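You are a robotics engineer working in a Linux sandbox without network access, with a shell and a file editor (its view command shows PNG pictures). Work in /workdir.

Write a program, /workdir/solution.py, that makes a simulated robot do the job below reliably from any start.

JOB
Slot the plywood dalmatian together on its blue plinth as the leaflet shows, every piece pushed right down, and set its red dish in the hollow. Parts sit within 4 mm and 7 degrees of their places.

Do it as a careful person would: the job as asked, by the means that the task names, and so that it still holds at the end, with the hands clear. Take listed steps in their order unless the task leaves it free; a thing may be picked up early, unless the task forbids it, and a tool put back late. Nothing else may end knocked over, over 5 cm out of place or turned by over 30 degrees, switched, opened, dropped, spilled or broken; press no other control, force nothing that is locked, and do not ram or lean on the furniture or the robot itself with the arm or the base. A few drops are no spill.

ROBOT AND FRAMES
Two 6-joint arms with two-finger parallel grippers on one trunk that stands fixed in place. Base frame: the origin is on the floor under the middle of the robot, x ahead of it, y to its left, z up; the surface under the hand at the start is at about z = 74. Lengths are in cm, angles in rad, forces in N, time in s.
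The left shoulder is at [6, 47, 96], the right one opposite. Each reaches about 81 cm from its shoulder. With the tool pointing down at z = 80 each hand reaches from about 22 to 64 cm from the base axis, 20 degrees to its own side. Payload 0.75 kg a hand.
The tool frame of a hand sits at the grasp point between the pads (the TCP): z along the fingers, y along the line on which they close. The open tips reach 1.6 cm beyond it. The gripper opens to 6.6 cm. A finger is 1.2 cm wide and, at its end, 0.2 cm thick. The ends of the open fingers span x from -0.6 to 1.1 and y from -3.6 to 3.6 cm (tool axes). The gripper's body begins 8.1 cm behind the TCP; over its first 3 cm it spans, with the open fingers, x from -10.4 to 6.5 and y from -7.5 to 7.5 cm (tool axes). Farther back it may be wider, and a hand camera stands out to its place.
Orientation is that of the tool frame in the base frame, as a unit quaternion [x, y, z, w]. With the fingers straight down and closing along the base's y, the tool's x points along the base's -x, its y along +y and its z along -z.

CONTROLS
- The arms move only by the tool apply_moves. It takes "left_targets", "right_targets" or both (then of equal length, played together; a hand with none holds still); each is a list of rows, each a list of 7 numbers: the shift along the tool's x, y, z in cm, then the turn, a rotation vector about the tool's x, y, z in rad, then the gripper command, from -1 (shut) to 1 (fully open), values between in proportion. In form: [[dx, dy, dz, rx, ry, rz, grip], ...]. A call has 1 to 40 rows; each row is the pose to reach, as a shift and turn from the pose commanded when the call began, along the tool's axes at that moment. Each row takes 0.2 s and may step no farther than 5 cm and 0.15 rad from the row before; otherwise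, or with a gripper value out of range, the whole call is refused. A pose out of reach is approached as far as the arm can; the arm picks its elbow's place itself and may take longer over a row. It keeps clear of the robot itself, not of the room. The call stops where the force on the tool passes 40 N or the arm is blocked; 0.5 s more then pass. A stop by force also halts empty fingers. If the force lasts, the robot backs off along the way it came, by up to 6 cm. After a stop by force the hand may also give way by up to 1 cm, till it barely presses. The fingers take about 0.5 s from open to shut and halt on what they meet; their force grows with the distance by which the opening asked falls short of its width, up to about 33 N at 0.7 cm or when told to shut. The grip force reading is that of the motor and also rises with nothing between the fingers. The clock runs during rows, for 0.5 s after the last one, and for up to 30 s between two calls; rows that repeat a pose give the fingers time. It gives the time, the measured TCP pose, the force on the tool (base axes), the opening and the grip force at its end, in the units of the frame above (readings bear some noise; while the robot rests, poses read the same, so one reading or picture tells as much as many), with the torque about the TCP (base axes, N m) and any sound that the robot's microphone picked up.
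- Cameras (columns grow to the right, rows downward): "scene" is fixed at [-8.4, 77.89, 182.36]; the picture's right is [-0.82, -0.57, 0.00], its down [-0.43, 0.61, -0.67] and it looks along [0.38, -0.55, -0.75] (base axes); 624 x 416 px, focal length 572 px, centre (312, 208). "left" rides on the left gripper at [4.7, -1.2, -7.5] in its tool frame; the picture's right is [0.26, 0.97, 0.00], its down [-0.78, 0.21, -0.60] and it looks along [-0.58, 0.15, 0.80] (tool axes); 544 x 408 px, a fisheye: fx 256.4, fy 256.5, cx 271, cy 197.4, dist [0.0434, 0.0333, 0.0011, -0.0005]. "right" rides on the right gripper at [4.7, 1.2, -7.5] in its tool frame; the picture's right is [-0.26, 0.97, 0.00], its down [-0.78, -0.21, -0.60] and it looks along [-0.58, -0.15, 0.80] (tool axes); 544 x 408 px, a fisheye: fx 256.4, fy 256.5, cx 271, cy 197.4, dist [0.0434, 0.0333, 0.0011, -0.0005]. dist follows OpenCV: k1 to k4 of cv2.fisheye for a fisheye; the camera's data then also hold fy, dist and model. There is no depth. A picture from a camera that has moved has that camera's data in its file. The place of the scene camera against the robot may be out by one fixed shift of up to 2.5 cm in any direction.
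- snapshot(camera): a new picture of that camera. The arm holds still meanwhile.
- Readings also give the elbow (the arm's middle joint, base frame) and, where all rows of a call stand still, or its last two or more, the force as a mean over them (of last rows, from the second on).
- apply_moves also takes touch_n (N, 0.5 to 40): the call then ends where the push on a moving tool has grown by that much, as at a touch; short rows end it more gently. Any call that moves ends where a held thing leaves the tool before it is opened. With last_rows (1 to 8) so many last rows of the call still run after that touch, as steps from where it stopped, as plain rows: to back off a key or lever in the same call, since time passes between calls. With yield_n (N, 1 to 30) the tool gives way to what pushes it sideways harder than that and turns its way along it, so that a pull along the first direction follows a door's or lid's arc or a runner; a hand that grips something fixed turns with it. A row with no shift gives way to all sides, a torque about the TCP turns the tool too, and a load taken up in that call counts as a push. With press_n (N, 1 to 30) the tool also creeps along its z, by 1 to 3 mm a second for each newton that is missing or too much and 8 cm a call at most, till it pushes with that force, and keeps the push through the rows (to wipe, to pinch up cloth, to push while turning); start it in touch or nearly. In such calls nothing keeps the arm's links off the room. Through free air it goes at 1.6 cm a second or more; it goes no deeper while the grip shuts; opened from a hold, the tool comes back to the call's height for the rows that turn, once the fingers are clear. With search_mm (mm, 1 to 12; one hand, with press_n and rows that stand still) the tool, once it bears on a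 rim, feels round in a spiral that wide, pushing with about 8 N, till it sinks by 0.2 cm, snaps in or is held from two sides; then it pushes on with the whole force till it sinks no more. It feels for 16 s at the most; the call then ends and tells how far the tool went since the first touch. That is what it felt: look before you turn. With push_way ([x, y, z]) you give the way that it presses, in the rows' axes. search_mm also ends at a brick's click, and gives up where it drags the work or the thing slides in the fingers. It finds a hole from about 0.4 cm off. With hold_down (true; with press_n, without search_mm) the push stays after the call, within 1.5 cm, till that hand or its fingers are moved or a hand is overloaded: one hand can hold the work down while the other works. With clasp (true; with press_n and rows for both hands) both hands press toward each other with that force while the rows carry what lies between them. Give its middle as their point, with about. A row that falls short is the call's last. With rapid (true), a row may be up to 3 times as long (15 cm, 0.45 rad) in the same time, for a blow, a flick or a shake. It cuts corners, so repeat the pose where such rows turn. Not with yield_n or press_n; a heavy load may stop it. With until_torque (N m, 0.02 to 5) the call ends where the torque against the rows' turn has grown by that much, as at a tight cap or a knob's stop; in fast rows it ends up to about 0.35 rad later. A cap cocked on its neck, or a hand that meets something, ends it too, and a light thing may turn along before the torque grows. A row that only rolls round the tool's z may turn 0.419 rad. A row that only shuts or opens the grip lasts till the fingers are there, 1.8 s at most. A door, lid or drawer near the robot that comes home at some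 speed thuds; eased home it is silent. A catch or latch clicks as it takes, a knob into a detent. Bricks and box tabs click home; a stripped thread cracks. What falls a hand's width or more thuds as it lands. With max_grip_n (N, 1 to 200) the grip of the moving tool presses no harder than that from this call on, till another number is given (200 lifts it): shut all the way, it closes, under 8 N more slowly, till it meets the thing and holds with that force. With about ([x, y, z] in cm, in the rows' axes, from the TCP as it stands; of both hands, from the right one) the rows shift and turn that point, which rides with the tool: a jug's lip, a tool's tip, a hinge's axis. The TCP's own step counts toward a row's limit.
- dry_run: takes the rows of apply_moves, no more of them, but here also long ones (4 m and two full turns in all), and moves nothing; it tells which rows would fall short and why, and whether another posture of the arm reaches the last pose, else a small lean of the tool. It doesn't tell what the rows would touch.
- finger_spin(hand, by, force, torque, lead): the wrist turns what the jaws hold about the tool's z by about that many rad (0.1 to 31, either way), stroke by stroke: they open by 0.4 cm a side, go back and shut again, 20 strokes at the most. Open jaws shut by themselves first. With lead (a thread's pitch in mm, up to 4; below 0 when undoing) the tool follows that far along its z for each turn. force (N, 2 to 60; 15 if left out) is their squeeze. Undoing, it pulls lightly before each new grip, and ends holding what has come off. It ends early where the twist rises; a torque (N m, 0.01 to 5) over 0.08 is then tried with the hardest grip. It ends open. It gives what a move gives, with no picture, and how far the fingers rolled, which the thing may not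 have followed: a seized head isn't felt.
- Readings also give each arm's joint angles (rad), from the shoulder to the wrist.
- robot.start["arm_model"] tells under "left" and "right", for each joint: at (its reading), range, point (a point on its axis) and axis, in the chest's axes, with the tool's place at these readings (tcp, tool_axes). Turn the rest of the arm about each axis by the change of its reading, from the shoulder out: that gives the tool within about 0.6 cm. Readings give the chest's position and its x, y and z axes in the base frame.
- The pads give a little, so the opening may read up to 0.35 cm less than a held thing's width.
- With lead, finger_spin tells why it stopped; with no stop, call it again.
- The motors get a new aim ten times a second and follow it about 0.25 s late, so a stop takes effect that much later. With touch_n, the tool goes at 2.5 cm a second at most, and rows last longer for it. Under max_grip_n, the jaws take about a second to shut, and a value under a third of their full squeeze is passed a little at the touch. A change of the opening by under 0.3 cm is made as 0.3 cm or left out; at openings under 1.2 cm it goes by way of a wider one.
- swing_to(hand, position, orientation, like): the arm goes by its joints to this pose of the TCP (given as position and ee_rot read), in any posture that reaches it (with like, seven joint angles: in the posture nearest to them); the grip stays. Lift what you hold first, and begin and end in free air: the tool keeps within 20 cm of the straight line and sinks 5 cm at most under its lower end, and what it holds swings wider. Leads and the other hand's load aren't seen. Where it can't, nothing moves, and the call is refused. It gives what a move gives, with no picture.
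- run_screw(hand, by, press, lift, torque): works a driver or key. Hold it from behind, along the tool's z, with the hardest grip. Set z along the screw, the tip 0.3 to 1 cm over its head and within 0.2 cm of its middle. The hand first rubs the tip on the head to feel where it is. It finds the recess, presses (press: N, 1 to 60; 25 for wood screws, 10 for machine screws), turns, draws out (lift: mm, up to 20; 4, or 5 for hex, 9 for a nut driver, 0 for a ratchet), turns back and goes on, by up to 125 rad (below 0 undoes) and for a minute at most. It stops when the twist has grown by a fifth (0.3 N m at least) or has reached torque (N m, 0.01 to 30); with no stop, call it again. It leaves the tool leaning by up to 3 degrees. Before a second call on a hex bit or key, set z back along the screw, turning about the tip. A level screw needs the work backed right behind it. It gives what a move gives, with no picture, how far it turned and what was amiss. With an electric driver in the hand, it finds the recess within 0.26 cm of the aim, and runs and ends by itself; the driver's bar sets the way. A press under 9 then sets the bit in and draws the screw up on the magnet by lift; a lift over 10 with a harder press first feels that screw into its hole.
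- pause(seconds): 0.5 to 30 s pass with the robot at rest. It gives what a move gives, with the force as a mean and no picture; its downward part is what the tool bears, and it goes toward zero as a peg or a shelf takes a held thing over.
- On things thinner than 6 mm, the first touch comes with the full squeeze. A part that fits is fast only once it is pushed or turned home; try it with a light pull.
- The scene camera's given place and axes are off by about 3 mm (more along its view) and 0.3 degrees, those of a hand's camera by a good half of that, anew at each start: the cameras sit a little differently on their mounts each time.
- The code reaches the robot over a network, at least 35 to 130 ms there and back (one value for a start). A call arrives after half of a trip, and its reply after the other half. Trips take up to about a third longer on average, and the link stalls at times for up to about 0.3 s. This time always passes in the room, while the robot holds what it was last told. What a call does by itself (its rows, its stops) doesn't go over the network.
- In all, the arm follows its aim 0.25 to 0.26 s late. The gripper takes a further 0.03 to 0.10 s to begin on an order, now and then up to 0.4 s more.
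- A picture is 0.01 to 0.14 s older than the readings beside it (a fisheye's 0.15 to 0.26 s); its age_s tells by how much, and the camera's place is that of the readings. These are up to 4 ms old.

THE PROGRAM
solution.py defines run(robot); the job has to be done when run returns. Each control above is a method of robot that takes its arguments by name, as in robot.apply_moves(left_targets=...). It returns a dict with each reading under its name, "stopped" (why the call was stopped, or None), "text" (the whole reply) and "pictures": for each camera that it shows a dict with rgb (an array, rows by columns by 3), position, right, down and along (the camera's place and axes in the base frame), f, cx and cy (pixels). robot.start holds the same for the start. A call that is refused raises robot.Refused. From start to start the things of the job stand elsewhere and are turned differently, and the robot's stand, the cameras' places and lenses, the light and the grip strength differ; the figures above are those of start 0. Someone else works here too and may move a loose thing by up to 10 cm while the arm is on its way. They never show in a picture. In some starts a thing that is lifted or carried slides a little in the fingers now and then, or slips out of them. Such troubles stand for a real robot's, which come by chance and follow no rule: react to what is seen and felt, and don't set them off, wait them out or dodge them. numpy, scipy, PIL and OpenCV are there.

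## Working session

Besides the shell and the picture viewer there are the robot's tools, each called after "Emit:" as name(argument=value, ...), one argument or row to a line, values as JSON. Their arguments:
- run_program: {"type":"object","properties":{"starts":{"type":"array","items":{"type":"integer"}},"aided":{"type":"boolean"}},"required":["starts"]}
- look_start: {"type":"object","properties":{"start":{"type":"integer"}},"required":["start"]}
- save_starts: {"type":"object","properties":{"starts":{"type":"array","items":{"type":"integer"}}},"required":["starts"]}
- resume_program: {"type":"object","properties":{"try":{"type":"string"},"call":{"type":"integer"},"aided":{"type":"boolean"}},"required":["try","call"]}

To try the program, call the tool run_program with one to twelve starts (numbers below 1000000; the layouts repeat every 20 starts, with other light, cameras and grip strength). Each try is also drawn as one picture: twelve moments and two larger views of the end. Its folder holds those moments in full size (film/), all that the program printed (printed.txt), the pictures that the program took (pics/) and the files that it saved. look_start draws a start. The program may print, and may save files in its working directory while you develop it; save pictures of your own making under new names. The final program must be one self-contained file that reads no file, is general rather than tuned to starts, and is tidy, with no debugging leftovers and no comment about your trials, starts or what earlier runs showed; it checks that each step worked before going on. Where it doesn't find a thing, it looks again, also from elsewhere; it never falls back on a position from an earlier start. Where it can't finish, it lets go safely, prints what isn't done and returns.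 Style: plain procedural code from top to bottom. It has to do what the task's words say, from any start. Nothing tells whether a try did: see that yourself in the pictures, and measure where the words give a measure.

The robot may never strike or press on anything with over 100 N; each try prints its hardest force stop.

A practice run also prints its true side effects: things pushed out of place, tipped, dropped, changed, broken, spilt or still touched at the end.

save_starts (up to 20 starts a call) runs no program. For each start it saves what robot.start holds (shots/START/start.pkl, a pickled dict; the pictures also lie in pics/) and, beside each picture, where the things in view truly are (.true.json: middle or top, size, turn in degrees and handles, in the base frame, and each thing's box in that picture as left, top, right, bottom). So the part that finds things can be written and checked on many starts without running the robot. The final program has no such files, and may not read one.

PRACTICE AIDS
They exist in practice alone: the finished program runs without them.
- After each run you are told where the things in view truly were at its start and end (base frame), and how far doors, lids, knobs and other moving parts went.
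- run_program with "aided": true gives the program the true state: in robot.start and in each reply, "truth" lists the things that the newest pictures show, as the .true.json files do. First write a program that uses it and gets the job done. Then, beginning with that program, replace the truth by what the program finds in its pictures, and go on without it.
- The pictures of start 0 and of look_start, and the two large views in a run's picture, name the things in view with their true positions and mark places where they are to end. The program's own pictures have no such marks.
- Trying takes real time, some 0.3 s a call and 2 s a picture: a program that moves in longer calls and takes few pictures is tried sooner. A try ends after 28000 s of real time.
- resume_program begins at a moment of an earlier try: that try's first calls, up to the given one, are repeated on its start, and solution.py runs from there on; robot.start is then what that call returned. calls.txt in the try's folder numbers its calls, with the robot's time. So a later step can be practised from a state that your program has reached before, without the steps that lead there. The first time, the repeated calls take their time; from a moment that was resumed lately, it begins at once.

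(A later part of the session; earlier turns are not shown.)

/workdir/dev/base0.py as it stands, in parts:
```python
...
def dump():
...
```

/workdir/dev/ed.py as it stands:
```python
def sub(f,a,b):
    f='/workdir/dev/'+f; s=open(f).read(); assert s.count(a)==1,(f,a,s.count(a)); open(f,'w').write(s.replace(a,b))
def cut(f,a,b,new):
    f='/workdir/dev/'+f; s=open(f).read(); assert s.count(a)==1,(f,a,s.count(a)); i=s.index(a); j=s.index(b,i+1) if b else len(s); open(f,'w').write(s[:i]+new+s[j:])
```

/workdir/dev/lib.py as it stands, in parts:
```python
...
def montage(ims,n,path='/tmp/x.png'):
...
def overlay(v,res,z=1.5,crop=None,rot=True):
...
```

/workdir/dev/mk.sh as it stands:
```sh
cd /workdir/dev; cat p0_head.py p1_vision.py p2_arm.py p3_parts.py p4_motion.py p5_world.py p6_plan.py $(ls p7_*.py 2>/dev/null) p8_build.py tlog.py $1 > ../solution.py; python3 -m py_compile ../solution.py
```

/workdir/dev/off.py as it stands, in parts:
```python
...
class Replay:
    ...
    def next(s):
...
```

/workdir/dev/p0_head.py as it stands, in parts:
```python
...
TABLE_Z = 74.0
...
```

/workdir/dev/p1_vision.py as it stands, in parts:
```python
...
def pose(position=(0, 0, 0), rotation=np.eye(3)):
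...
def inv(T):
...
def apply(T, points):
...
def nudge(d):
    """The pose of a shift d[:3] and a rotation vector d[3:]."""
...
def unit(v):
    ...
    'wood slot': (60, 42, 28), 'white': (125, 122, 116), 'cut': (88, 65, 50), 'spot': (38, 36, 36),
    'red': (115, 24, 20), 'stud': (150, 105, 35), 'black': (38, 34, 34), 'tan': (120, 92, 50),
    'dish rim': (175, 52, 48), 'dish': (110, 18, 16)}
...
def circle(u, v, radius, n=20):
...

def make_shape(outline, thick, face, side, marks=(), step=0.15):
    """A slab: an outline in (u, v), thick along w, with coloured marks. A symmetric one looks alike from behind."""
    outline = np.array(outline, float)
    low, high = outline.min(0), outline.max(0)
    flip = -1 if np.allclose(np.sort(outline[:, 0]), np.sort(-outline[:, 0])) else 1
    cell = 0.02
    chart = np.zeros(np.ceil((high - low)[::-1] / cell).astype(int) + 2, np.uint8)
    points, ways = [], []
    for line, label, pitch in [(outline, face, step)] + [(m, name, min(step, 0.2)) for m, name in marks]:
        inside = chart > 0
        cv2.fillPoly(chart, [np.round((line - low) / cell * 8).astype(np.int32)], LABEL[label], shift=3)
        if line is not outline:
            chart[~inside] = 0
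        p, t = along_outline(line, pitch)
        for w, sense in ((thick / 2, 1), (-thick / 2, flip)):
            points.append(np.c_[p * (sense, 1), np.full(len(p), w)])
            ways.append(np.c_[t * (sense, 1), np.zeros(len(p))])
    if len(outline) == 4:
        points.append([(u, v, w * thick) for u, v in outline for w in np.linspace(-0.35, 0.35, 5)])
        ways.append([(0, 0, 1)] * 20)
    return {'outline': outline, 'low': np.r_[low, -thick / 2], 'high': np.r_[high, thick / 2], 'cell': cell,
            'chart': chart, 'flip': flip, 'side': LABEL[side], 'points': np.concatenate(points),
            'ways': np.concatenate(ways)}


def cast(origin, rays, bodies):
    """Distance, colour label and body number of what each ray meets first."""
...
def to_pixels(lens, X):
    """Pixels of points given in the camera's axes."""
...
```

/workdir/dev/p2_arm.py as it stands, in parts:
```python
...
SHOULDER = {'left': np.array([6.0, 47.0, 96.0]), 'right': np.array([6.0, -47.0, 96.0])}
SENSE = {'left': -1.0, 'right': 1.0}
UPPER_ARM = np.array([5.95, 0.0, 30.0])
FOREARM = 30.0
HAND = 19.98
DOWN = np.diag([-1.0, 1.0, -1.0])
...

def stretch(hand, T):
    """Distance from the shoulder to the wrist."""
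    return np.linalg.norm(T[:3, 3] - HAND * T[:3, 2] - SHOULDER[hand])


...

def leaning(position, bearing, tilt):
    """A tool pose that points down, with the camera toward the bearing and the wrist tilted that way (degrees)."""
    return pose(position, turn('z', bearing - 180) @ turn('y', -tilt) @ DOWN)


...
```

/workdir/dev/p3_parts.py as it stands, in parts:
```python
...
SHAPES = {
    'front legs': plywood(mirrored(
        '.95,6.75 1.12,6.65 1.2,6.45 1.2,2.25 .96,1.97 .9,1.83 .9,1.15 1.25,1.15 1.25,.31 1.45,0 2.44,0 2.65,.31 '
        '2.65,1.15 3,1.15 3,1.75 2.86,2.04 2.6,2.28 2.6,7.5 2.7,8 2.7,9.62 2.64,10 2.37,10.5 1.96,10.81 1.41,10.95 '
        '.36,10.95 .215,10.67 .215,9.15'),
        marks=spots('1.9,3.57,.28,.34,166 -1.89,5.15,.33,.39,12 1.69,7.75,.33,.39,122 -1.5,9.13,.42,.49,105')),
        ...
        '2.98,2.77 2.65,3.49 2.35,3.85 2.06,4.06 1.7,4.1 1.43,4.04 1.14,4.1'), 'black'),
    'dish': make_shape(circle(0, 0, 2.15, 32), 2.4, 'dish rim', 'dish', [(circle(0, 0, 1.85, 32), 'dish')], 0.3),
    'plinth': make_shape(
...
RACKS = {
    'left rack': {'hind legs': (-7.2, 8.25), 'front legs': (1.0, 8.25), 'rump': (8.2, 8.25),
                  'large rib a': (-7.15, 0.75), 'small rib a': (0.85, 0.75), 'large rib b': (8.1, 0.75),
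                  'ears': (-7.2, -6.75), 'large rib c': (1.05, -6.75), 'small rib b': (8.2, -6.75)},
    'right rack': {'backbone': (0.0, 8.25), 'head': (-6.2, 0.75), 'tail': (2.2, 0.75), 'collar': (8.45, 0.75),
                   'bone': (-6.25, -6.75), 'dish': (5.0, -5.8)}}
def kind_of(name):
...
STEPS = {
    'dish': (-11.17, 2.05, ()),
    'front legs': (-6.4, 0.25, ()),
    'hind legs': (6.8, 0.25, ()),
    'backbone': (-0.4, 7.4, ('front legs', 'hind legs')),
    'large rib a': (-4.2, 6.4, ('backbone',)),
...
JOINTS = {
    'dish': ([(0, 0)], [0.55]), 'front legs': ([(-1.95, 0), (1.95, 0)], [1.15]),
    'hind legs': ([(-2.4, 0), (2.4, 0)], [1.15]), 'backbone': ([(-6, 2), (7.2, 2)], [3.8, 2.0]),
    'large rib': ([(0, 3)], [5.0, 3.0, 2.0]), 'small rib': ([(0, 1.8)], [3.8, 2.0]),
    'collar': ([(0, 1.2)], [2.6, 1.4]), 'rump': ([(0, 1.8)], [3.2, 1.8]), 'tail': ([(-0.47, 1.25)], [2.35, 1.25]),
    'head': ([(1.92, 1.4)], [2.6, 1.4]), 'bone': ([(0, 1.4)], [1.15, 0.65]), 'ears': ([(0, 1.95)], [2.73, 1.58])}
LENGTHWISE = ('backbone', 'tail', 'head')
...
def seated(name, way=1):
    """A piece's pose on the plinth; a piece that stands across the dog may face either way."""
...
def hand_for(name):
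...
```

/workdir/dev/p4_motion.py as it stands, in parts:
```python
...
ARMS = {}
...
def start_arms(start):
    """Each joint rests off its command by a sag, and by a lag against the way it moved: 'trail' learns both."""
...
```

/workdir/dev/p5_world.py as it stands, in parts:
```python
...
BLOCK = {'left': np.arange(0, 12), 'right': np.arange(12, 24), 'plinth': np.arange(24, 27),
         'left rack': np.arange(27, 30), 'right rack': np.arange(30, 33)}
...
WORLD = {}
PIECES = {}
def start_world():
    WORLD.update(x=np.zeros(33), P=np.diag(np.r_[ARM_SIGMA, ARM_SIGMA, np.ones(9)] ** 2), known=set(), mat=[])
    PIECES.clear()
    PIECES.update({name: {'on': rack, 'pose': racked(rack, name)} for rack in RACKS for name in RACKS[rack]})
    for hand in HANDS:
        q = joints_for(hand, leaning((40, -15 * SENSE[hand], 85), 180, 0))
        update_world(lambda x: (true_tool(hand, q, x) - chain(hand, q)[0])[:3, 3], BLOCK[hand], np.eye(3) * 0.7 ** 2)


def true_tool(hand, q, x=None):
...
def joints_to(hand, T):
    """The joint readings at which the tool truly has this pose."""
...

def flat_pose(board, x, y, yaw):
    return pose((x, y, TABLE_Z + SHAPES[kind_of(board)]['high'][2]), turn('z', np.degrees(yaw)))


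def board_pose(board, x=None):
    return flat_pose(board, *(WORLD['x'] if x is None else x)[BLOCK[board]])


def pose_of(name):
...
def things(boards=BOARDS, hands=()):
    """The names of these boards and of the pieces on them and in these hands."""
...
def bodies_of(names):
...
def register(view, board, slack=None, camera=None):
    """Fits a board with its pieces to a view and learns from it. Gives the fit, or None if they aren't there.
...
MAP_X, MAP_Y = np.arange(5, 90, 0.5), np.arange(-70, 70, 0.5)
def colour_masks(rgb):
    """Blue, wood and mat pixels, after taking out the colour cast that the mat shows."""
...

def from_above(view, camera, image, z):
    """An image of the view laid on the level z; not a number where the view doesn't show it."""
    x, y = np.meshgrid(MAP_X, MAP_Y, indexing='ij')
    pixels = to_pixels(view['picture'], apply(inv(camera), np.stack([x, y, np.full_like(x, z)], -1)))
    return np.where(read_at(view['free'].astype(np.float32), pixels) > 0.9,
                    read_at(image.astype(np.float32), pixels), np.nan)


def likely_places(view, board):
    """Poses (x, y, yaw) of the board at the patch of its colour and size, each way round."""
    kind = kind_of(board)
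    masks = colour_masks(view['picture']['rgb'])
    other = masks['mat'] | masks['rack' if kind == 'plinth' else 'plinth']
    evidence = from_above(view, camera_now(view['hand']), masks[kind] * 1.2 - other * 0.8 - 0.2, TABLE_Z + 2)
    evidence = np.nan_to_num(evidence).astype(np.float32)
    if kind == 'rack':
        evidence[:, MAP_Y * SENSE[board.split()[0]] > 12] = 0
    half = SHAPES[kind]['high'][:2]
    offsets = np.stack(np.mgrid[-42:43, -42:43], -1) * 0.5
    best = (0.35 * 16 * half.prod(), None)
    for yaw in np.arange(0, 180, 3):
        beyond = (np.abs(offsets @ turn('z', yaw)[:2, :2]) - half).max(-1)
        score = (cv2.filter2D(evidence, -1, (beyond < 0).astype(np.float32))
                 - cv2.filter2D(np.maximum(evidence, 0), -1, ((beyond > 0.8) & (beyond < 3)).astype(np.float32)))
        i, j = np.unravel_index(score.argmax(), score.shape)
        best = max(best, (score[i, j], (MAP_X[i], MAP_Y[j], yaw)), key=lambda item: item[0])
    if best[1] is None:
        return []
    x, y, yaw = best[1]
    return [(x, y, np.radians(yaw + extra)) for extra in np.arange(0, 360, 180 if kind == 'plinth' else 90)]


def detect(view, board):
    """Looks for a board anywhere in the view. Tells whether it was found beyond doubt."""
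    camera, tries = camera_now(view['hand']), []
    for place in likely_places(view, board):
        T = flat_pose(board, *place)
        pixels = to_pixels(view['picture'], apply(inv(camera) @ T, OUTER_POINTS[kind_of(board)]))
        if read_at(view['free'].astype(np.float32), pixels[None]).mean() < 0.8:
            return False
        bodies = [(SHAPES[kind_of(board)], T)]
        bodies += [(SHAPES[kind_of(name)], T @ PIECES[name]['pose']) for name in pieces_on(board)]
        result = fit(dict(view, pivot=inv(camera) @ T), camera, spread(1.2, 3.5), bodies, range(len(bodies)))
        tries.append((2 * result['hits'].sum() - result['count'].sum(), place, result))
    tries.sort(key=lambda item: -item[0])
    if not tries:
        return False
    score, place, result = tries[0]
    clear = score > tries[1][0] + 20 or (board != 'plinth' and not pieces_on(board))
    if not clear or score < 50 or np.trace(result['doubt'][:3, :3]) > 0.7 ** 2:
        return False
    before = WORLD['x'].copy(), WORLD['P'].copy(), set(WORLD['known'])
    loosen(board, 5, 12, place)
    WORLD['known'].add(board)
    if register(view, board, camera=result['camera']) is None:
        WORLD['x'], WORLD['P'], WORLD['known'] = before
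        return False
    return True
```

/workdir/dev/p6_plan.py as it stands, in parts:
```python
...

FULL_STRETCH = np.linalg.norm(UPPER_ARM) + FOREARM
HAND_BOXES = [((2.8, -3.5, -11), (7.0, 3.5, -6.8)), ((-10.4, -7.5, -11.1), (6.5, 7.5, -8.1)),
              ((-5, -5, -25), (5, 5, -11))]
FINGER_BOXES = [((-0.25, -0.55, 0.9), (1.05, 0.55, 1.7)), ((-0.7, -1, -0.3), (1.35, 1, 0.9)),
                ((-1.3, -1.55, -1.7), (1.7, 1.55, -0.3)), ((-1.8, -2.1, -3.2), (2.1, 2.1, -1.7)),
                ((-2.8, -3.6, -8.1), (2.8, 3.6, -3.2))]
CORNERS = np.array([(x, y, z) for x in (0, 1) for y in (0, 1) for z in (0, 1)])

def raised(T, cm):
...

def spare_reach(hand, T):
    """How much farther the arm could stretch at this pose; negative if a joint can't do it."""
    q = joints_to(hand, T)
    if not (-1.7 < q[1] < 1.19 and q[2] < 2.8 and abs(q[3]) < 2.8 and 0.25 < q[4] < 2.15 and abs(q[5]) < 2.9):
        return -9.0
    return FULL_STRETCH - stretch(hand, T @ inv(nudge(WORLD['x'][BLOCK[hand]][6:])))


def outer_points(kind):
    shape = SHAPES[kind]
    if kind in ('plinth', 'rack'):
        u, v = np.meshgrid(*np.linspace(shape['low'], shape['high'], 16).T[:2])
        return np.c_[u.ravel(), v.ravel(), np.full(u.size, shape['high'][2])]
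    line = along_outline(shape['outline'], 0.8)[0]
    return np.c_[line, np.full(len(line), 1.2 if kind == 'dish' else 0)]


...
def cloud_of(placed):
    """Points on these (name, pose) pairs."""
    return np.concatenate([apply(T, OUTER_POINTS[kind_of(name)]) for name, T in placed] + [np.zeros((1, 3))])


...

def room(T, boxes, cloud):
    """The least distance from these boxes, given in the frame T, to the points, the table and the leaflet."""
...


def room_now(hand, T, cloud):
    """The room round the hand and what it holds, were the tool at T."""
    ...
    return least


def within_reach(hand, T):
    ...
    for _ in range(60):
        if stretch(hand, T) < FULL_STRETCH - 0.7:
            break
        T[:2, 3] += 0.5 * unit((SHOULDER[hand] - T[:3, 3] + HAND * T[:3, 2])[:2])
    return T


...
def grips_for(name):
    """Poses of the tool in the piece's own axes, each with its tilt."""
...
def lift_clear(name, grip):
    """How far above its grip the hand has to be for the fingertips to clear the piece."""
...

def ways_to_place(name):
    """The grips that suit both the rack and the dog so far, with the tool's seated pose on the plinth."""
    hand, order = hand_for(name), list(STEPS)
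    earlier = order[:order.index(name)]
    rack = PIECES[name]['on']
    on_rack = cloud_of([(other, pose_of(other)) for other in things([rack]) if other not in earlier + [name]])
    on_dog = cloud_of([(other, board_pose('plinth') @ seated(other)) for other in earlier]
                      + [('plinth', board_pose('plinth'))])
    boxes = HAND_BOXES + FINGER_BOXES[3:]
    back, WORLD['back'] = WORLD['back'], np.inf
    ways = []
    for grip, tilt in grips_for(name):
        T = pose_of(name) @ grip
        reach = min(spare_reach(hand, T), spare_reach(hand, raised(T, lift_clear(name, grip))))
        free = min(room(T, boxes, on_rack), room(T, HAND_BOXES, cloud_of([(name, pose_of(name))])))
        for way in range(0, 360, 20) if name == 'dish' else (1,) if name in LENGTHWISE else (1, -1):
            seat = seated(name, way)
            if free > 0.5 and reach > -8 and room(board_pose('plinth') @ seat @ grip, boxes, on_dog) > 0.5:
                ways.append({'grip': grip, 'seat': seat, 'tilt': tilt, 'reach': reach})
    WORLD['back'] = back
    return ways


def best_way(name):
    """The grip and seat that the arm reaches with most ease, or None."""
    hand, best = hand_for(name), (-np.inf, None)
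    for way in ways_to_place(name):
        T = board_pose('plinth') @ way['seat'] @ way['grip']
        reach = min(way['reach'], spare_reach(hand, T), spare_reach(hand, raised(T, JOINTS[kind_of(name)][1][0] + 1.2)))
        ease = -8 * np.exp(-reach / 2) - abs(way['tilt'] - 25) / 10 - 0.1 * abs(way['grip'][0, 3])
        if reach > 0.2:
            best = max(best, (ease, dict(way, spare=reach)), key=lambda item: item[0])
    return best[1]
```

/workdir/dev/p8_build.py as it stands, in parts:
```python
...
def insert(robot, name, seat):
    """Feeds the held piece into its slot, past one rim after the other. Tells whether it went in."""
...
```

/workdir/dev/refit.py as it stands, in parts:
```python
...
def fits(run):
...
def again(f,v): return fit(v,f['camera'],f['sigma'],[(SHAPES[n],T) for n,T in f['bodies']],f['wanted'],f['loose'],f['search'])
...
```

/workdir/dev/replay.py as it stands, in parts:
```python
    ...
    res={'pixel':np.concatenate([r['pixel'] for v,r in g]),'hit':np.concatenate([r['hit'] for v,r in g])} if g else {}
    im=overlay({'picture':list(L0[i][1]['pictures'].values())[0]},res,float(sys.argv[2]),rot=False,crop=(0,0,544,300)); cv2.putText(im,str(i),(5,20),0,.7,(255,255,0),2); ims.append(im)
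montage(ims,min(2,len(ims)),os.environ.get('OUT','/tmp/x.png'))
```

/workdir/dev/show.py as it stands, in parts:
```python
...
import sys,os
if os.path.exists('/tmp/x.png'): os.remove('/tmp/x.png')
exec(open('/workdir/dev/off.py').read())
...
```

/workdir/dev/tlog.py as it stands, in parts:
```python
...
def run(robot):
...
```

```bash
cd /workdir/dev; cat > reshow.py <<'E'
# usage: reshow.py RUN ZOOM idx... : fits again and draws
import sys,os
if os.path.exists('/tmp/x.png'): os.remove('/tmp/x.png')
from refit import *
W=[int(a) for a in sys.argv[3:]]; G={}
for f,v in fits(sys.argv[1]):
    if f['i'] in W:
        r=again(f,v); G.setdefault(f['i'],[]).append((v,r)); print(f['i'],' '.join(f"{f['bodies'][k][0][:7]} {int(r['hits'][k])}/{int(r['count'][k])}" for k in f['wanted']))
ims=[]
for i in W:
    im=overlay(G[i][0][0],{k:np.concatenate([r[k] for v,r in G[i] if k in r]) for k in ('pixel','hit')},float(sys.argv[2]),rot=False,crop=eval(os.environ.get('C','(0,0,544,300)'))); cv2.putText(im,str(i),(5,20),0,.7,(255,255,0),2); ims.append(im)
montage(ims,min(len(ims),2 if len(ims)<=4 else 3))
E
C="(130,0,400,230)" python3 reshow.py 015_start25 2.6 31 35 282 366 346 401
```

```text
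31 dish 41/89
35 dish 55/85
35 plinth 168/210
282 collar 37/59
282 plinth 65/71 hind le 124/145 front l 116/126 large r 182/186 small r 86/90 large r 170/178 large r 137/145 small r 87/90 backbon 219/244 dish 0/0
346 head 90/101
346 plinth 123/134 hind le 0/0 front l 78/87 rump 0/0 large r 27/31 small r 0/0 large r 19/24 large r 11/11 small r 0/0 backbon 55/66 collar 97/98 dish 47/50
366 bone 11/13
366 plinth 108/130 hind le 102/118 front l 133/149 rump 34/58 large r 144/151 small r 70/72 large r 126/133 large r 107/113 small r 70/73 backbon 118/134 head 124/161 collar 93/97 dish 18/31
401 ears 42/45
401 plinth 82/94 hind le 137/149 front l 107/112 rump 56/80 large r 159/161 small r 97/101 large r 161/166 large r 144/149 small r 94/94 backbon 196/202 head 161/181 collar 56/66 bone 87/92 dish 29/39
```

View /tmp/x.png

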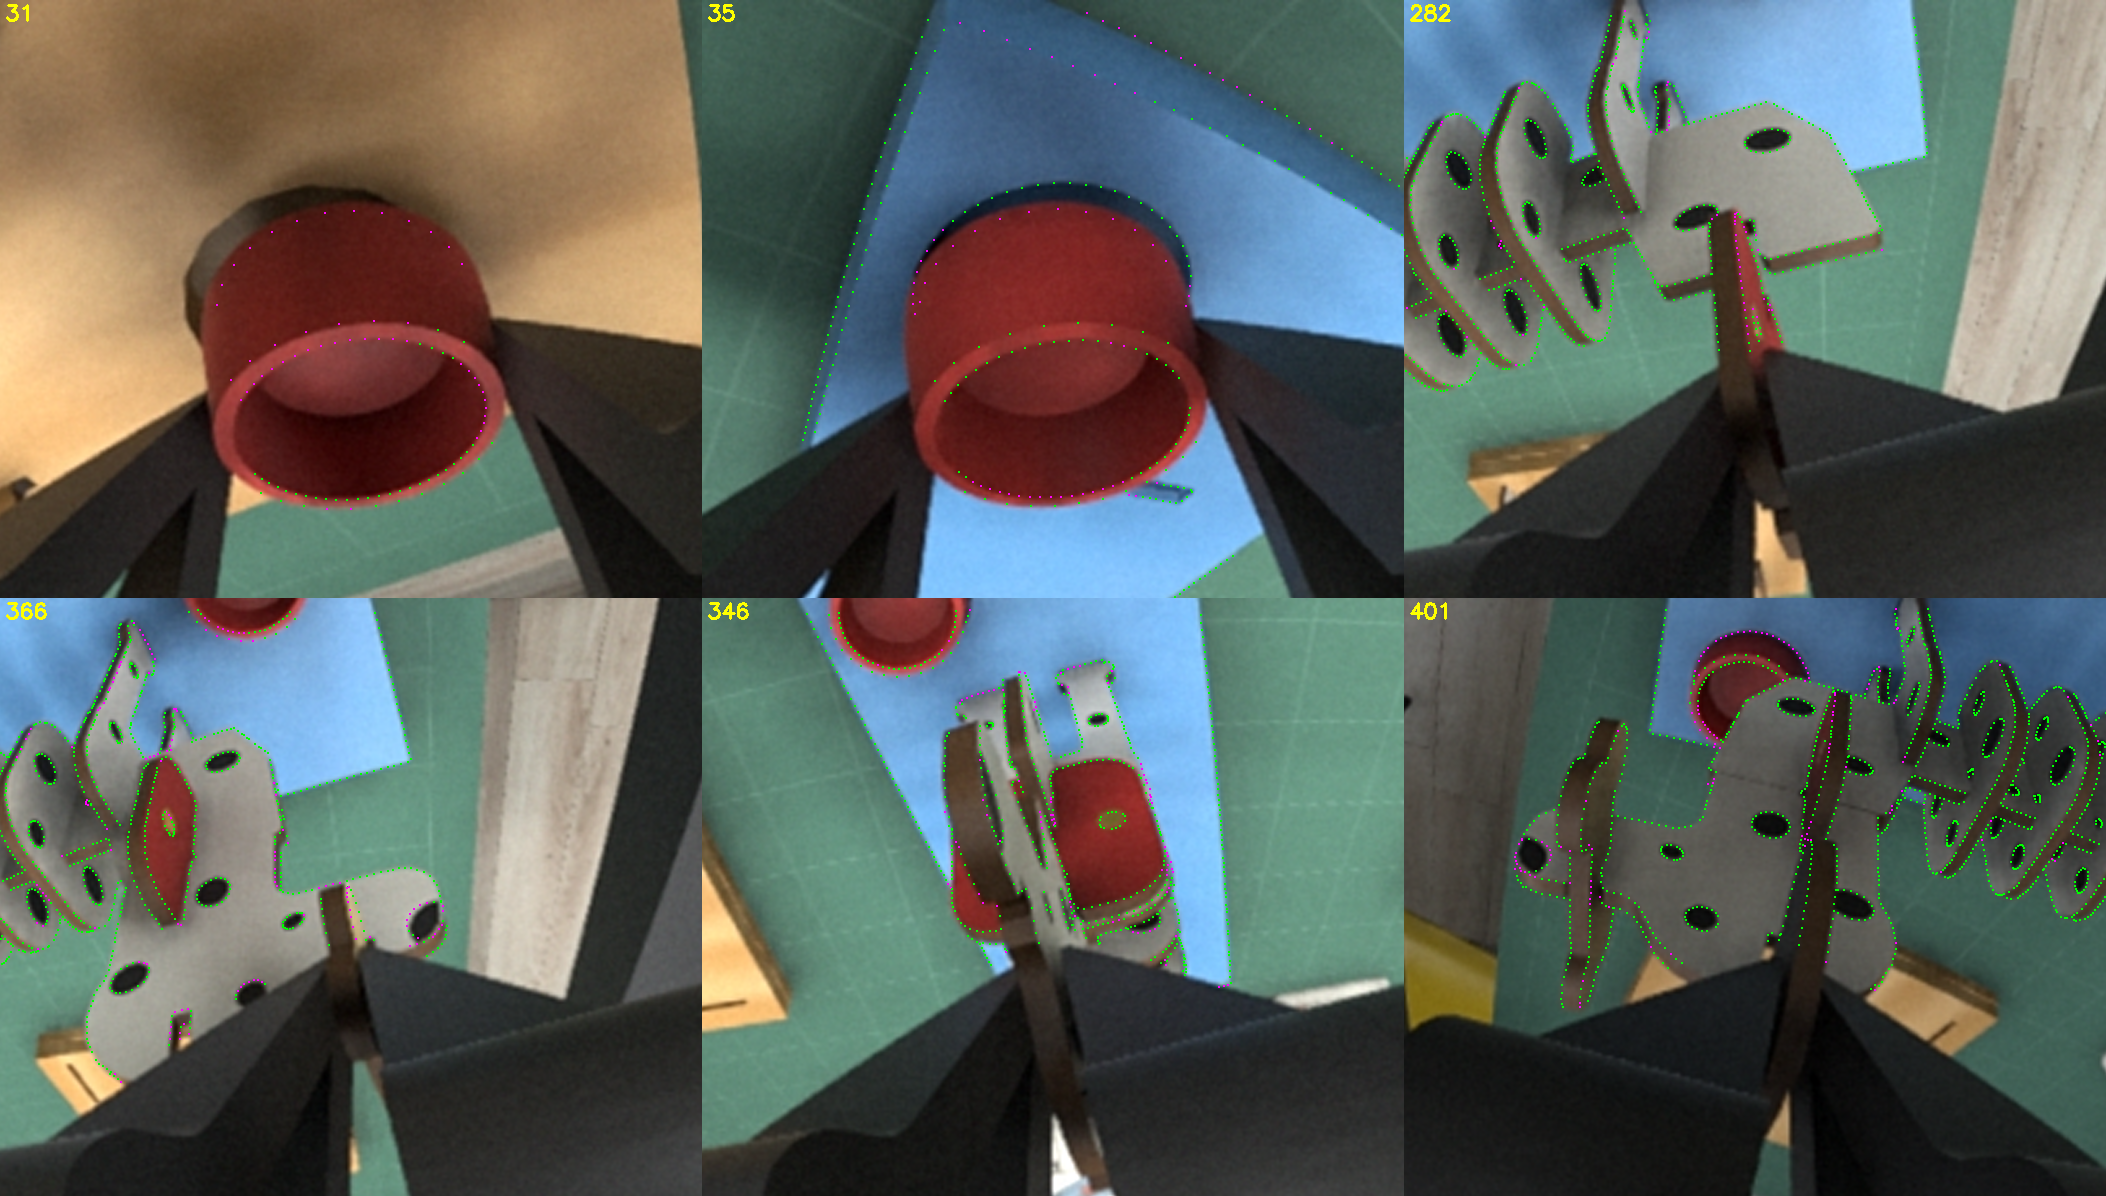

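```bash
cd /workdir/dev; grep -h -A12 '"toy dog dish"' ../shots/0/pics/000_scene.true.json | tr -d ' \n'; echo; cat > /tmp/a.py <<'E'
import sys; sys.path.insert(0,'/workdir/dev')
from refit import *
D=[(f,v) for run in ('015_start25','015_start23') for f,v in fits(run) if f['i'] in ((23,24,25,31,33,35,36,48,346) if run[-1]=='5' else (23,)) and any(f['bodies'][k][0]=='dish' for k in f['wanted'])]
print([(f['i'],len(f['wanted'])) for f,v in D])
for R,r,H in [(2.15,1.85,2.4),(2.2,1.85,2.4),(2.2,1.9,2.4),(2.2,1.85,2.5),(2.2,1.9,2.55),(2.25,1.9,2.4),(2.2,1.8,2.4),(2.15,1.8,2.4),(2.15,1.8,2.55)]:
    SHAPES['dish']=make_shape(circle(0,0,R,32),H,'dish rim','dish',[(circle(0,0,r,32),'dish')],0.2); o=[]
    for f,v in D:
        res=again(f,v); k=[k for k in f['wanted'] if f['bodies'][k][0]=='dish'][0]; o.append(res['hits'][k]/res['count'][k])
    print(R,r,H,np.array(o))
E
python3 /tmp/a.py
```

```text
{"time_s":0.0,"things":[{"name":"bluedogplinth","centre":[44.3,3.8,75.4],"size":[30.0,13.0,2.8],"yaw":-140.0,"tilt":0,"foot_top_z":[74.0,76.8],"box":[247,193,372,250]},{"name":"hindlegs","centre":[51.8,43.7,80.7],"size":[7.0,0.4,11.0],"yaw":-90.0,"tilt":0,"foot_top_z":[75.2,86.2],"box":[153,290,184,335]},{"name":"frontlegs","centre":[51.8,35.5,80.7],"size":[6.0,0.4,11.0],"yaw":-90.0,"tilt":0,"foot_top_z":[75.2,86.2],"box":[182,262,208,305]},{"name":"rump","centre":[51.8,28.3,77.9],"size":[5.2,0.4,5.5],"yaw":-90.0,"tilt":0,"foot_top_z":[75.2,80.7],"box":[211,257,228,281]},{"name":"largerib","centre":[44.3,43.6,78.2],"size":[5.8,0.4,6.0],"yaw":-90.0,"tilt":1,"foot_top_z":[75.1,81.2],"box":[186,321,209,351]},{"name":"smallrib","centre":[44.3,35.7,77.4],"size":[4.2,0.4,4.4],"yaw":-90.0,"tilt":1,"foot_top_z":[75.1,79.6],"box":[216,299,231,320]},{"name":"largerib","centre":[44.3,28.4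,78.2],"size":[5.8,0.4,6.0],"yaw":-90.0,"tilt":1,"foot_top_z":[75.1,81.2],"box":[235,269,255,298]},{"name":"blackears","centre":[36.8,43.7,77.3],"size":[6.4,0.4,4.1],"yaw":-90.0,"tilt":0,"foot_top_z":[75.2,79.3],"box":[215,344,238,373]},{"name":"largerib","centre":[36.8,35.4,78.2],"size":[5.8,0.4,6.0],"yaw":-90.0,"tilt":1,"foot_top_z":[75.1,81.2],"box":[242,310,262,340]},{"name":"smallrib","centre":[36.8,28.3,77.4],"size":[4.2,0.4,4.4],"yaw":-90.0,"tilt":1,"foot_top_z":[75.1,79.6],"box":[267,291,280,313]},{"name":"backbone","centre":[52.9,-26.5,78.4],"size":[22.0,0.4,6.4],"yaw":-92.0,"tilt":0,"foot_top_z":[75.2,81.6],"box":[331,112,369,149]},{"name":"doghead","centre":[45.6,-20.0,78.5],"size":[7.8,0.4,6.6],"yaw":-92.0,"tilt":0,"foot_top_z":[75.2,81.8],"box":[348,140,366,164]},{"name":"dogtail","centre":[45.3,-28.4,78.5],"size":[3.1,0.4,6.6],"yaw":-92.0,"tilt":0,"foot_top_z":[75.2,81.8],"box":[370,127,378,147]},{"name":"redcollar","centre":[45.0,-34.6,77.7],"size":[4.6,0.4,5.1],"yaw":-92.0,"tilt":1,"foot_top_z":[75.1,80.3]},{"name":"plywoodbone","centre":[38.1,-19.6,76.7],"size":[6.0,0.4,2.9],"yaw":-92.0,"tilt":0,"foot_top_z":[75.2,78.1],"box":[374,162,388,179]},{"name":"toydogdish","centre":[38.6,-30.9,76.4],"size":[4.6,4.6,2.4],"yaw":-92.0,"tilt":0,"foot_top_z":[75.2,77.6],"box":[391,139,408,154]}]}
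[(23, 7), (31, 1), (33, 1), (35, 1), (48, 2), (346, 12), (23, 7)]
2.15 1.85 2.4 [0.95 0.47 0.64 0.63 0.92 0.92 0.95]
2.2 1.85 2.4 [0.56 0.41 0.56 0.45 0.57 0.52 0.54]
2.2 1.9 2.4 [0.42 0.47 0.64 0.6  0.88 0.66 0.39]
2.2 1.85 2.5 [0.54 0.41 0.65 0.51 0.57 0.52 0.42]
2.2 1.9 2.55 [0.32 0.49 0.74 0.64 0.82 0.62 0.31]
2.25 1.9 2.4 [0.33 0.4  0.59 0.5  0.47 0.41 0.24]
2.2 1.8 2.4 [0.49 0.34 0.47 0.44 0.42 0.51 0.52]
2.15 1.8 2.4 [0.63 0.34 0.44 0.45 0.59 0.74 0.63]
2.15 1.8 2.55 [0.53 0.39 0.53 0.49 0.58 0.62 0.56]
```

```bash
cd /workdir/dev; cat > /tmp/e.py <<'E'
import sys; sys.path.insert(0,'/workdir/dev')
from ed import *
sub('p1_vision.py',"'red': (115, 24, 20)","'red': (130, 34, 30)")
sub('p1_vision.py',"def make_shape(outline, thick, face, side, marks=(), step=0.15):","def make_shape(outline, thick, face, side, marks=(), step=0.15, faces=2):")
sub('p1_vision.py',"for w, sense in ((thick / 2, 1), (-thick / 2, flip)):","for w, sense in [(thick / 2, 1), (-thick / 2, flip)][:faces]:")
sub('p3_parts.py',"[(circle(0, 0, 1.85, 32), 'dish')], 0.3),","[(circle(0, 0, 1.85, 32), 'dish')], faces=1),")
cut('p2_arm.py',"def stretch(hand, T):","def leaning(","""def wrist_of(hand, T):
    \"\"\"The wrist's place from the shoulder, for one pose of the tool or many.\"\"\"
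    return T[..., :3, 3] - HAND * T[..., :3, 2] - SHOULDER[hand]


def spare_stretch(hand, T):
    return UPPER_LENGTH + FOREARM - np.linalg.norm(wrist_of(hand, T), axis=-1)


def joints_for(hand, T):
    \"\"\"Joint angles with the elbow up; a pose too far off gives those of the straight arm.\"\"\"
    x, y, z = np.moveaxis(wrist_of(hand, T), -1, 0)
    offset = np.arctan2(UPPER_ARM[0], UPPER_ARM[2])
    cosine = (x * x + y * y + z * z - UPPER_LENGTH ** 2 - FOREARM ** 2) / (2 * UPPER_LENGTH * FOREARM)
    bend, swing = np.arccos(np.clip(cosine, -1, 1)), np.arctan2(y, x)
    lift = np.arctan2(np.hypot(x, y), z) - np.arctan2(FOREARM * np.sin(bend), UPPER_LENGTH + FOREARM * np.cos(bend))
    a, b, c = np.moveaxis(T[..., :3, :3], (-2, -1), (0, 1))
    a, b = np.cos(swing) * a + np.sin(swing) * b, np.cos(swing) * b - np.sin(swing) * a
    a, c = np.cos(lift + bend) * a - np.sin(lift + bend) * c, np.cos(lift + bend) * c + np.sin(lift + bend) * a
    s = SENSE[hand]
    return np.stack([s * swing, lift - offset, bend + offset, s * np.arctan2(b[2], a[2]),
                     np.arccos(np.clip(c[2], -1, 1)), s * np.arctan2(c[1], -c[0])], -1)


""")
sub('p2_arm.py',"FOREARM = 30.0\n","UPPER_LENGTH = np.linalg.norm(UPPER_ARM)\nFOREARM = 30.0\n")
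sub('p6_plan.py',"FULL_STRETCH = np.linalg.norm(UPPER_ARM) + FOREARM\n","JOINT_RANGE = np.array([(-3, 3), (-1.7, 1.19), (0, 2.8), (-2.8, 2.8), (0.25, 2.15), (-2.9, 2.9)])\n")
cut('p6_plan.py',"def spare_reach(hand, T):","def outer_points","""def spare_reach(hand, T):
    \"\"\"How much farther the arm could stretch at this pose, or these poses; negative if a joint can't do it.\"\"\"
    q = joints_to(hand, T)
    spare = spare_stretch(hand, T @ inv(nudge(WORLD['x'][BLOCK[hand]][6:])))
    return np.where(((q > JOINT_RANGE[:, 0]) & (q < JOINT_RANGE[:, 1])).all(-1), spare, np.minimum(spare, 0) - 5)


""")
sub('p6_plan.py',"""        if stretch(hand, T) < FULL_STRETCH - 0.7:
            break
        T[:2, 3] += 0.5 * unit((SHOULDER[hand] - T[:3, 3] + HAND * T[:3, 2])[:2])""","""        if spare_stretch(hand, T) > 0.7:
            break
        T[:2, 3] -= 0.5 * unit(wrist_of(hand, T)[:2])""")
cut('p5_world.py',"def flat_pose(","def board_pose","""def flat_pose(board, place):
    \"\"\"The pose of a board that lies on the table at this place (x, y, yaw), or at these places.\"\"\"
    x, y, yaw = np.moveaxis(place, -1, 0)
    T = np.zeros(x.shape + (4, 4)) + pose((0, 0, TABLE_Z + SHAPES[kind_of(board)]['high'][2]))
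    T[..., 0, 3], T[..., 1, 3] = x, y
    T[..., 0, 0], T[..., 1, 1], T[..., 1, 0], T[..., 0, 1] = np.cos(yaw), np.cos(yaw), np.sin(yaw), -np.sin(yaw)
    return T


""")
sub('p5_world.py',"flat_pose(board, *(WORLD['x'] if x is None else x)[BLOCK[board]])","flat_pose(board, (WORLD['x'] if x is None else x)[BLOCK[board]])")
sub('p5_world.py',"flat_pose(board, *place)","flat_pose(board, place)")
sub('p5_world.py',"    return [(x, y, np.radians(yaw + extra)) for","    return [np.array([x, y, np.radians(yaw + extra)]) for")
sub('p5_world.py',"known=set(), mat=[])","known=set(), front=0.0, back=np.inf)")
sub('p5_world.py',"""def from_above(view, camera, image, z):
    \"\"\"An image of the view laid on the level z; not a number where the view doesn't show it.\"\"\"
    x, y = np.meshgrid(MAP_X, MAP_Y, indexing='ij')
    pixels = to_pixels(view['picture'], apply(inv(camera), np.stack([x, y, np.full_like(x, z)], -1)))
""","""def map_points(z):
    return np.stack(np.meshgrid(MAP_X, MAP_Y, z, indexing='ij'), -1)[:, :, 0]


def from_above(view, camera, image, z):
    \"\"\"An image of the view laid on the level z; not a number where the view doesn't show it.\"\"\"
    pixels = to_pixels(view['picture'], apply(inv(camera), map_points(z)))
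""")
open('/workdir/dev/p5_world.py','a').write('''

def find_table_ends(views):
    """The table's front edge and the leaflet's foot are where the mat between the racks begins and ends."""
    middle = np.mean([board_pose(rack)[:2, 3] for rack in RACKS], 0)
    lane = np.abs(MAP_Y - middle[1]) < 12
    points = map_points(TABLE_Z)[:, lane]
    seen, mat = np.zeros((2, len(MAP_X)))
    for view in views:
        camera = true_tool(view['hand'], view['q']) @ ARMS[view['hand']]['mount']
        laid = from_above(view, camera, colour_masks(view['picture']['rgb'])['mat'], TABLE_Z)[:, lane]
        hidden = cast(camera[:3, 3], unit(points - camera[:3, 3]).reshape(-1, 3), bodies_of(things()))[2] >= 0
        laid[hidden.reshape(laid.shape)] = np.nan
        seen, mat = seen + np.isfinite(laid).sum(1), mat + np.nansum(laid, 1)
    score = np.r_[0, np.cumsum(2 * mat / (seen + 5) - 0.9 * seen / (seen + 5) - 0.1)]
    k = np.searchsorted(MAP_X, middle[0])
    WORLD['front'], WORLD['back'] = MAP_X[score[:k].argmin()], MAP_X[k + score[k:].argmax() - 1]
''')
cut('p6_plan.py',"def ways_to_place(name):",None,'''def ways_to_place(name):
    """The grips that suit both the rack and the dog so far, each with the piece's seat on the plinth."""
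    hand, order = hand_for(name), list(STEPS)
    earlier = order[:order.index(name)]
    rack = PIECES[name]['on']
    on_rack = cloud_of([(other, pose_of(other)) for other in things([rack]) if other not in earlier + [name]])
    on_dog = cloud_of([(other, seated(other)) for other in earlier] + [('plinth', np.eye(4))])
    boxes = HAND_BOXES + FINGER_BOXES[3:]
    ways = []
    for grip, tilt in grips_for(name):
        T = pose_of(name) @ grip
        reach = min(spare_reach(hand, T), spare_reach(hand, raised(T, lift_clear(name, grip))))
        free = min(room(T, boxes, on_rack), distance(T, HAND_BOXES, cloud_of([(name, pose_of(name))])))
        for way in range(0, 360, 20) if name == 'dish' else (1,) if name in LENGTHWISE else (1, -1):
            seat = seated(name, way)
            if free > 0.5 and reach > 0 and distance(seat @ grip, boxes, on_dog) > 0.5:
                ways.append({'grip': grip, 'seat': seat, 'tilt': tilt, 'reach': reach})
    return ways


def strain(name, way, plinth, spare=spare_reach):
    """How hard a way of placing the piece is for the arm, with the plinth at this pose or these poses."""
    reach = way['reach']
    for height in (0, JOINTS[kind_of(name)][1][0] + 1.2):
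        reach = np.minimum(reach, spare(hand_for(name), plinth @ raised(way['seat'] @ way['grip'], height)))
    return (8 * np.exp(-np.maximum(reach, 0) / 2) + (OUT_OF_REACH - 20 * reach) * (reach < 0.3)
            + abs(way['tilt'] - 25) / 10 + 0.1 * abs(way['grip'][0, 3]))


def best_way(name):
    """The grip and seat that the arm reaches with most ease, or None."""
    plinth, racks = board_pose('plinth'), cloud_of([(other, pose_of(other)) for other in things(RACKS) if other != name])
    for way in sorted(ways_to_place(name), key=lambda way: strain(name, way, plinth)):
        if strain(name, way, plinth) < OUT_OF_REACH and room(plinth @ way['seat'] @ way['grip'], HAND_BOXES, racks) > 1:
            return way
    return None
''')
sub('p6_plan.py',"CORNERS = np.array(","OUT_OF_REACH = 300\nCORNERS = np.array(")
cut('p6_plan.py',"def room(T, boxes, cloud):","def room_now",'''def distance(T, boxes, cloud):
    """The least distance from these boxes, given in the frame T, to the points."""
    low, high = np.array(boxes, float).transpose(1, 0, 2)
    points = apply(inv(T), cloud)[:, None]
    beyond = np.maximum(low - points, points - high)
    return (np.linalg.norm(np.maximum(beyond, 0), axis=2) + np.minimum(beyond.max(2), 0)).min()


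def off_leaflet(points):
    return 0.9 * (WORLD['back'] - points[..., 0]) + 0.43 * (points[..., 2] - TABLE_Z)


def room(T, boxes, cloud):
    """The least distance from these boxes, given in the frame T, to the points, the table and the leaflet."""
    corners = apply(T, np.concatenate([low + CORNERS * np.subtract(high, low) for low, high in boxes]))
    return min(distance(T, boxes, cloud), corners[:, 2].min() - TABLE_Z, off_leaflet(corners).min())


''')
sub('p6_plan.py',"for name, T in placed] + [np.zeros((1, 3))])","for name, T in placed] + [[(0, 0, -999)]])")
E
python3 /tmp/e.py; cat > /tmp/b.py <<'E'
exec(open('/workdir/dev/off.py').read())
for run in ('015_start25','015_start23','009_start11','009_start12','009_start22','009_start7'):
  R=Replay(run); start_arms(R.start); start_world(); o=[]; V=[]
  for k in range(10 if run[1]=='0' else 8):
    v=R.next(); hand=v['hand']; V.append(v)
    for board in (hand+' rack','plinth'):
        r=board in WORLD['known'] and register(v,board)
        o.append(f"{r['hits'].sum()/r['count'].sum():.2f}" if r else f'{detect(v,board)}'[0])
  t=time.time(); find_table_ends(V)
  print(run,' '.join(o),WORLD['x'][BLOCK['plinth']]*[1,1,57.3],WORLD['front']-WORLD['x'][27],WORLD['back']-WORLD['x'][27],time.time()-t)
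  pickle.dump((ARMS,WORLD,PIECES),open(f'/tmp/w_{run}.pkl','wb'))
  if run[-2:]=='25':
    for n in STEPS:
        t=time.time(); w=best_way(n); print(n,w and round(float(strain(n,w,board_pose('plinth'))),1),len(ways_to_place(n)),round(time.time()-t,2),end='; ')
E
python3 /tmp/b.py
```

```text
015_start25 T F 0.93 T 0.95 0.87 0.93 0.88 F 0.94 T 0.96 0.91 0.96 0.89 0.91 [43.46  2.23  9.18] -20.105348276582177 19.394651723417823 0.20284819602966309
dish 0.5 684 0.31; front legs 0.1 30 0.03; hind legs 0.8 32 0.03; backbone 1.3 37 0.06; large rib a 0.2 32 0.03; large rib b 0.2 32 0.03; large rib c 0.3 32 0.03; small rib a 0.4 32 0.04; small rib b 0.6 32 0.04; collar 0.2 26 0.03; rump 1.7 32 0.04; tail None 14 0.03; head 0.2 16 0.03; bone 0.3 32 0.04; ears 0.2 32 0.04; 015_start23 T F 0.80 T 0.89 0.82 0.80 0.83 T 0.83 0.89 0.81 0.93 0.91 0.83 0.93 [40.85  0.22  2.27] -19.382236500282573 20.117763499717427 0.21143293380737305
009_start11 T F 0.93 T F 0.94 0.88 0.96 0.92 0.98 F 0.80 T 0.92 0.91 0.90 0.91 0.70 0.91 0.88 [ 45.65  14.27 225.96] -20.277271510944765 19.722728489055235 0.26096272468566895
009_start12 T F 0.90 T 0.90 0.98 0.89 0.87 0.89 0.73 F 0.93 F 0.98 F 0.95 T 0.98 0.82 1.00 [ 52.92   3.26 211.99] -19.607121353055746 18.892878646944254 0.26227259635925293
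009_start22 T F 0.92 F 0.92 T 0.92 0.95 0.90 0.94 T 0.65 0.81 0.88 0.91 0.95 0.91 0.86 0.82 F [ 49.75   0.48 261.9 ] -19.937113091186205 18.562886908813795 0.27396726608276367
009_start7 T F 0.87 T 0.99 0.93 0.93 0.98 0.89 0.85 T 0.91 0.83 0.95 0.69 0.95 0.82 0.94 0.72 0.93 [ 44.22   5.06 338.66] -19.682437940405386 19.817562059594614 0.2571597099304199
```

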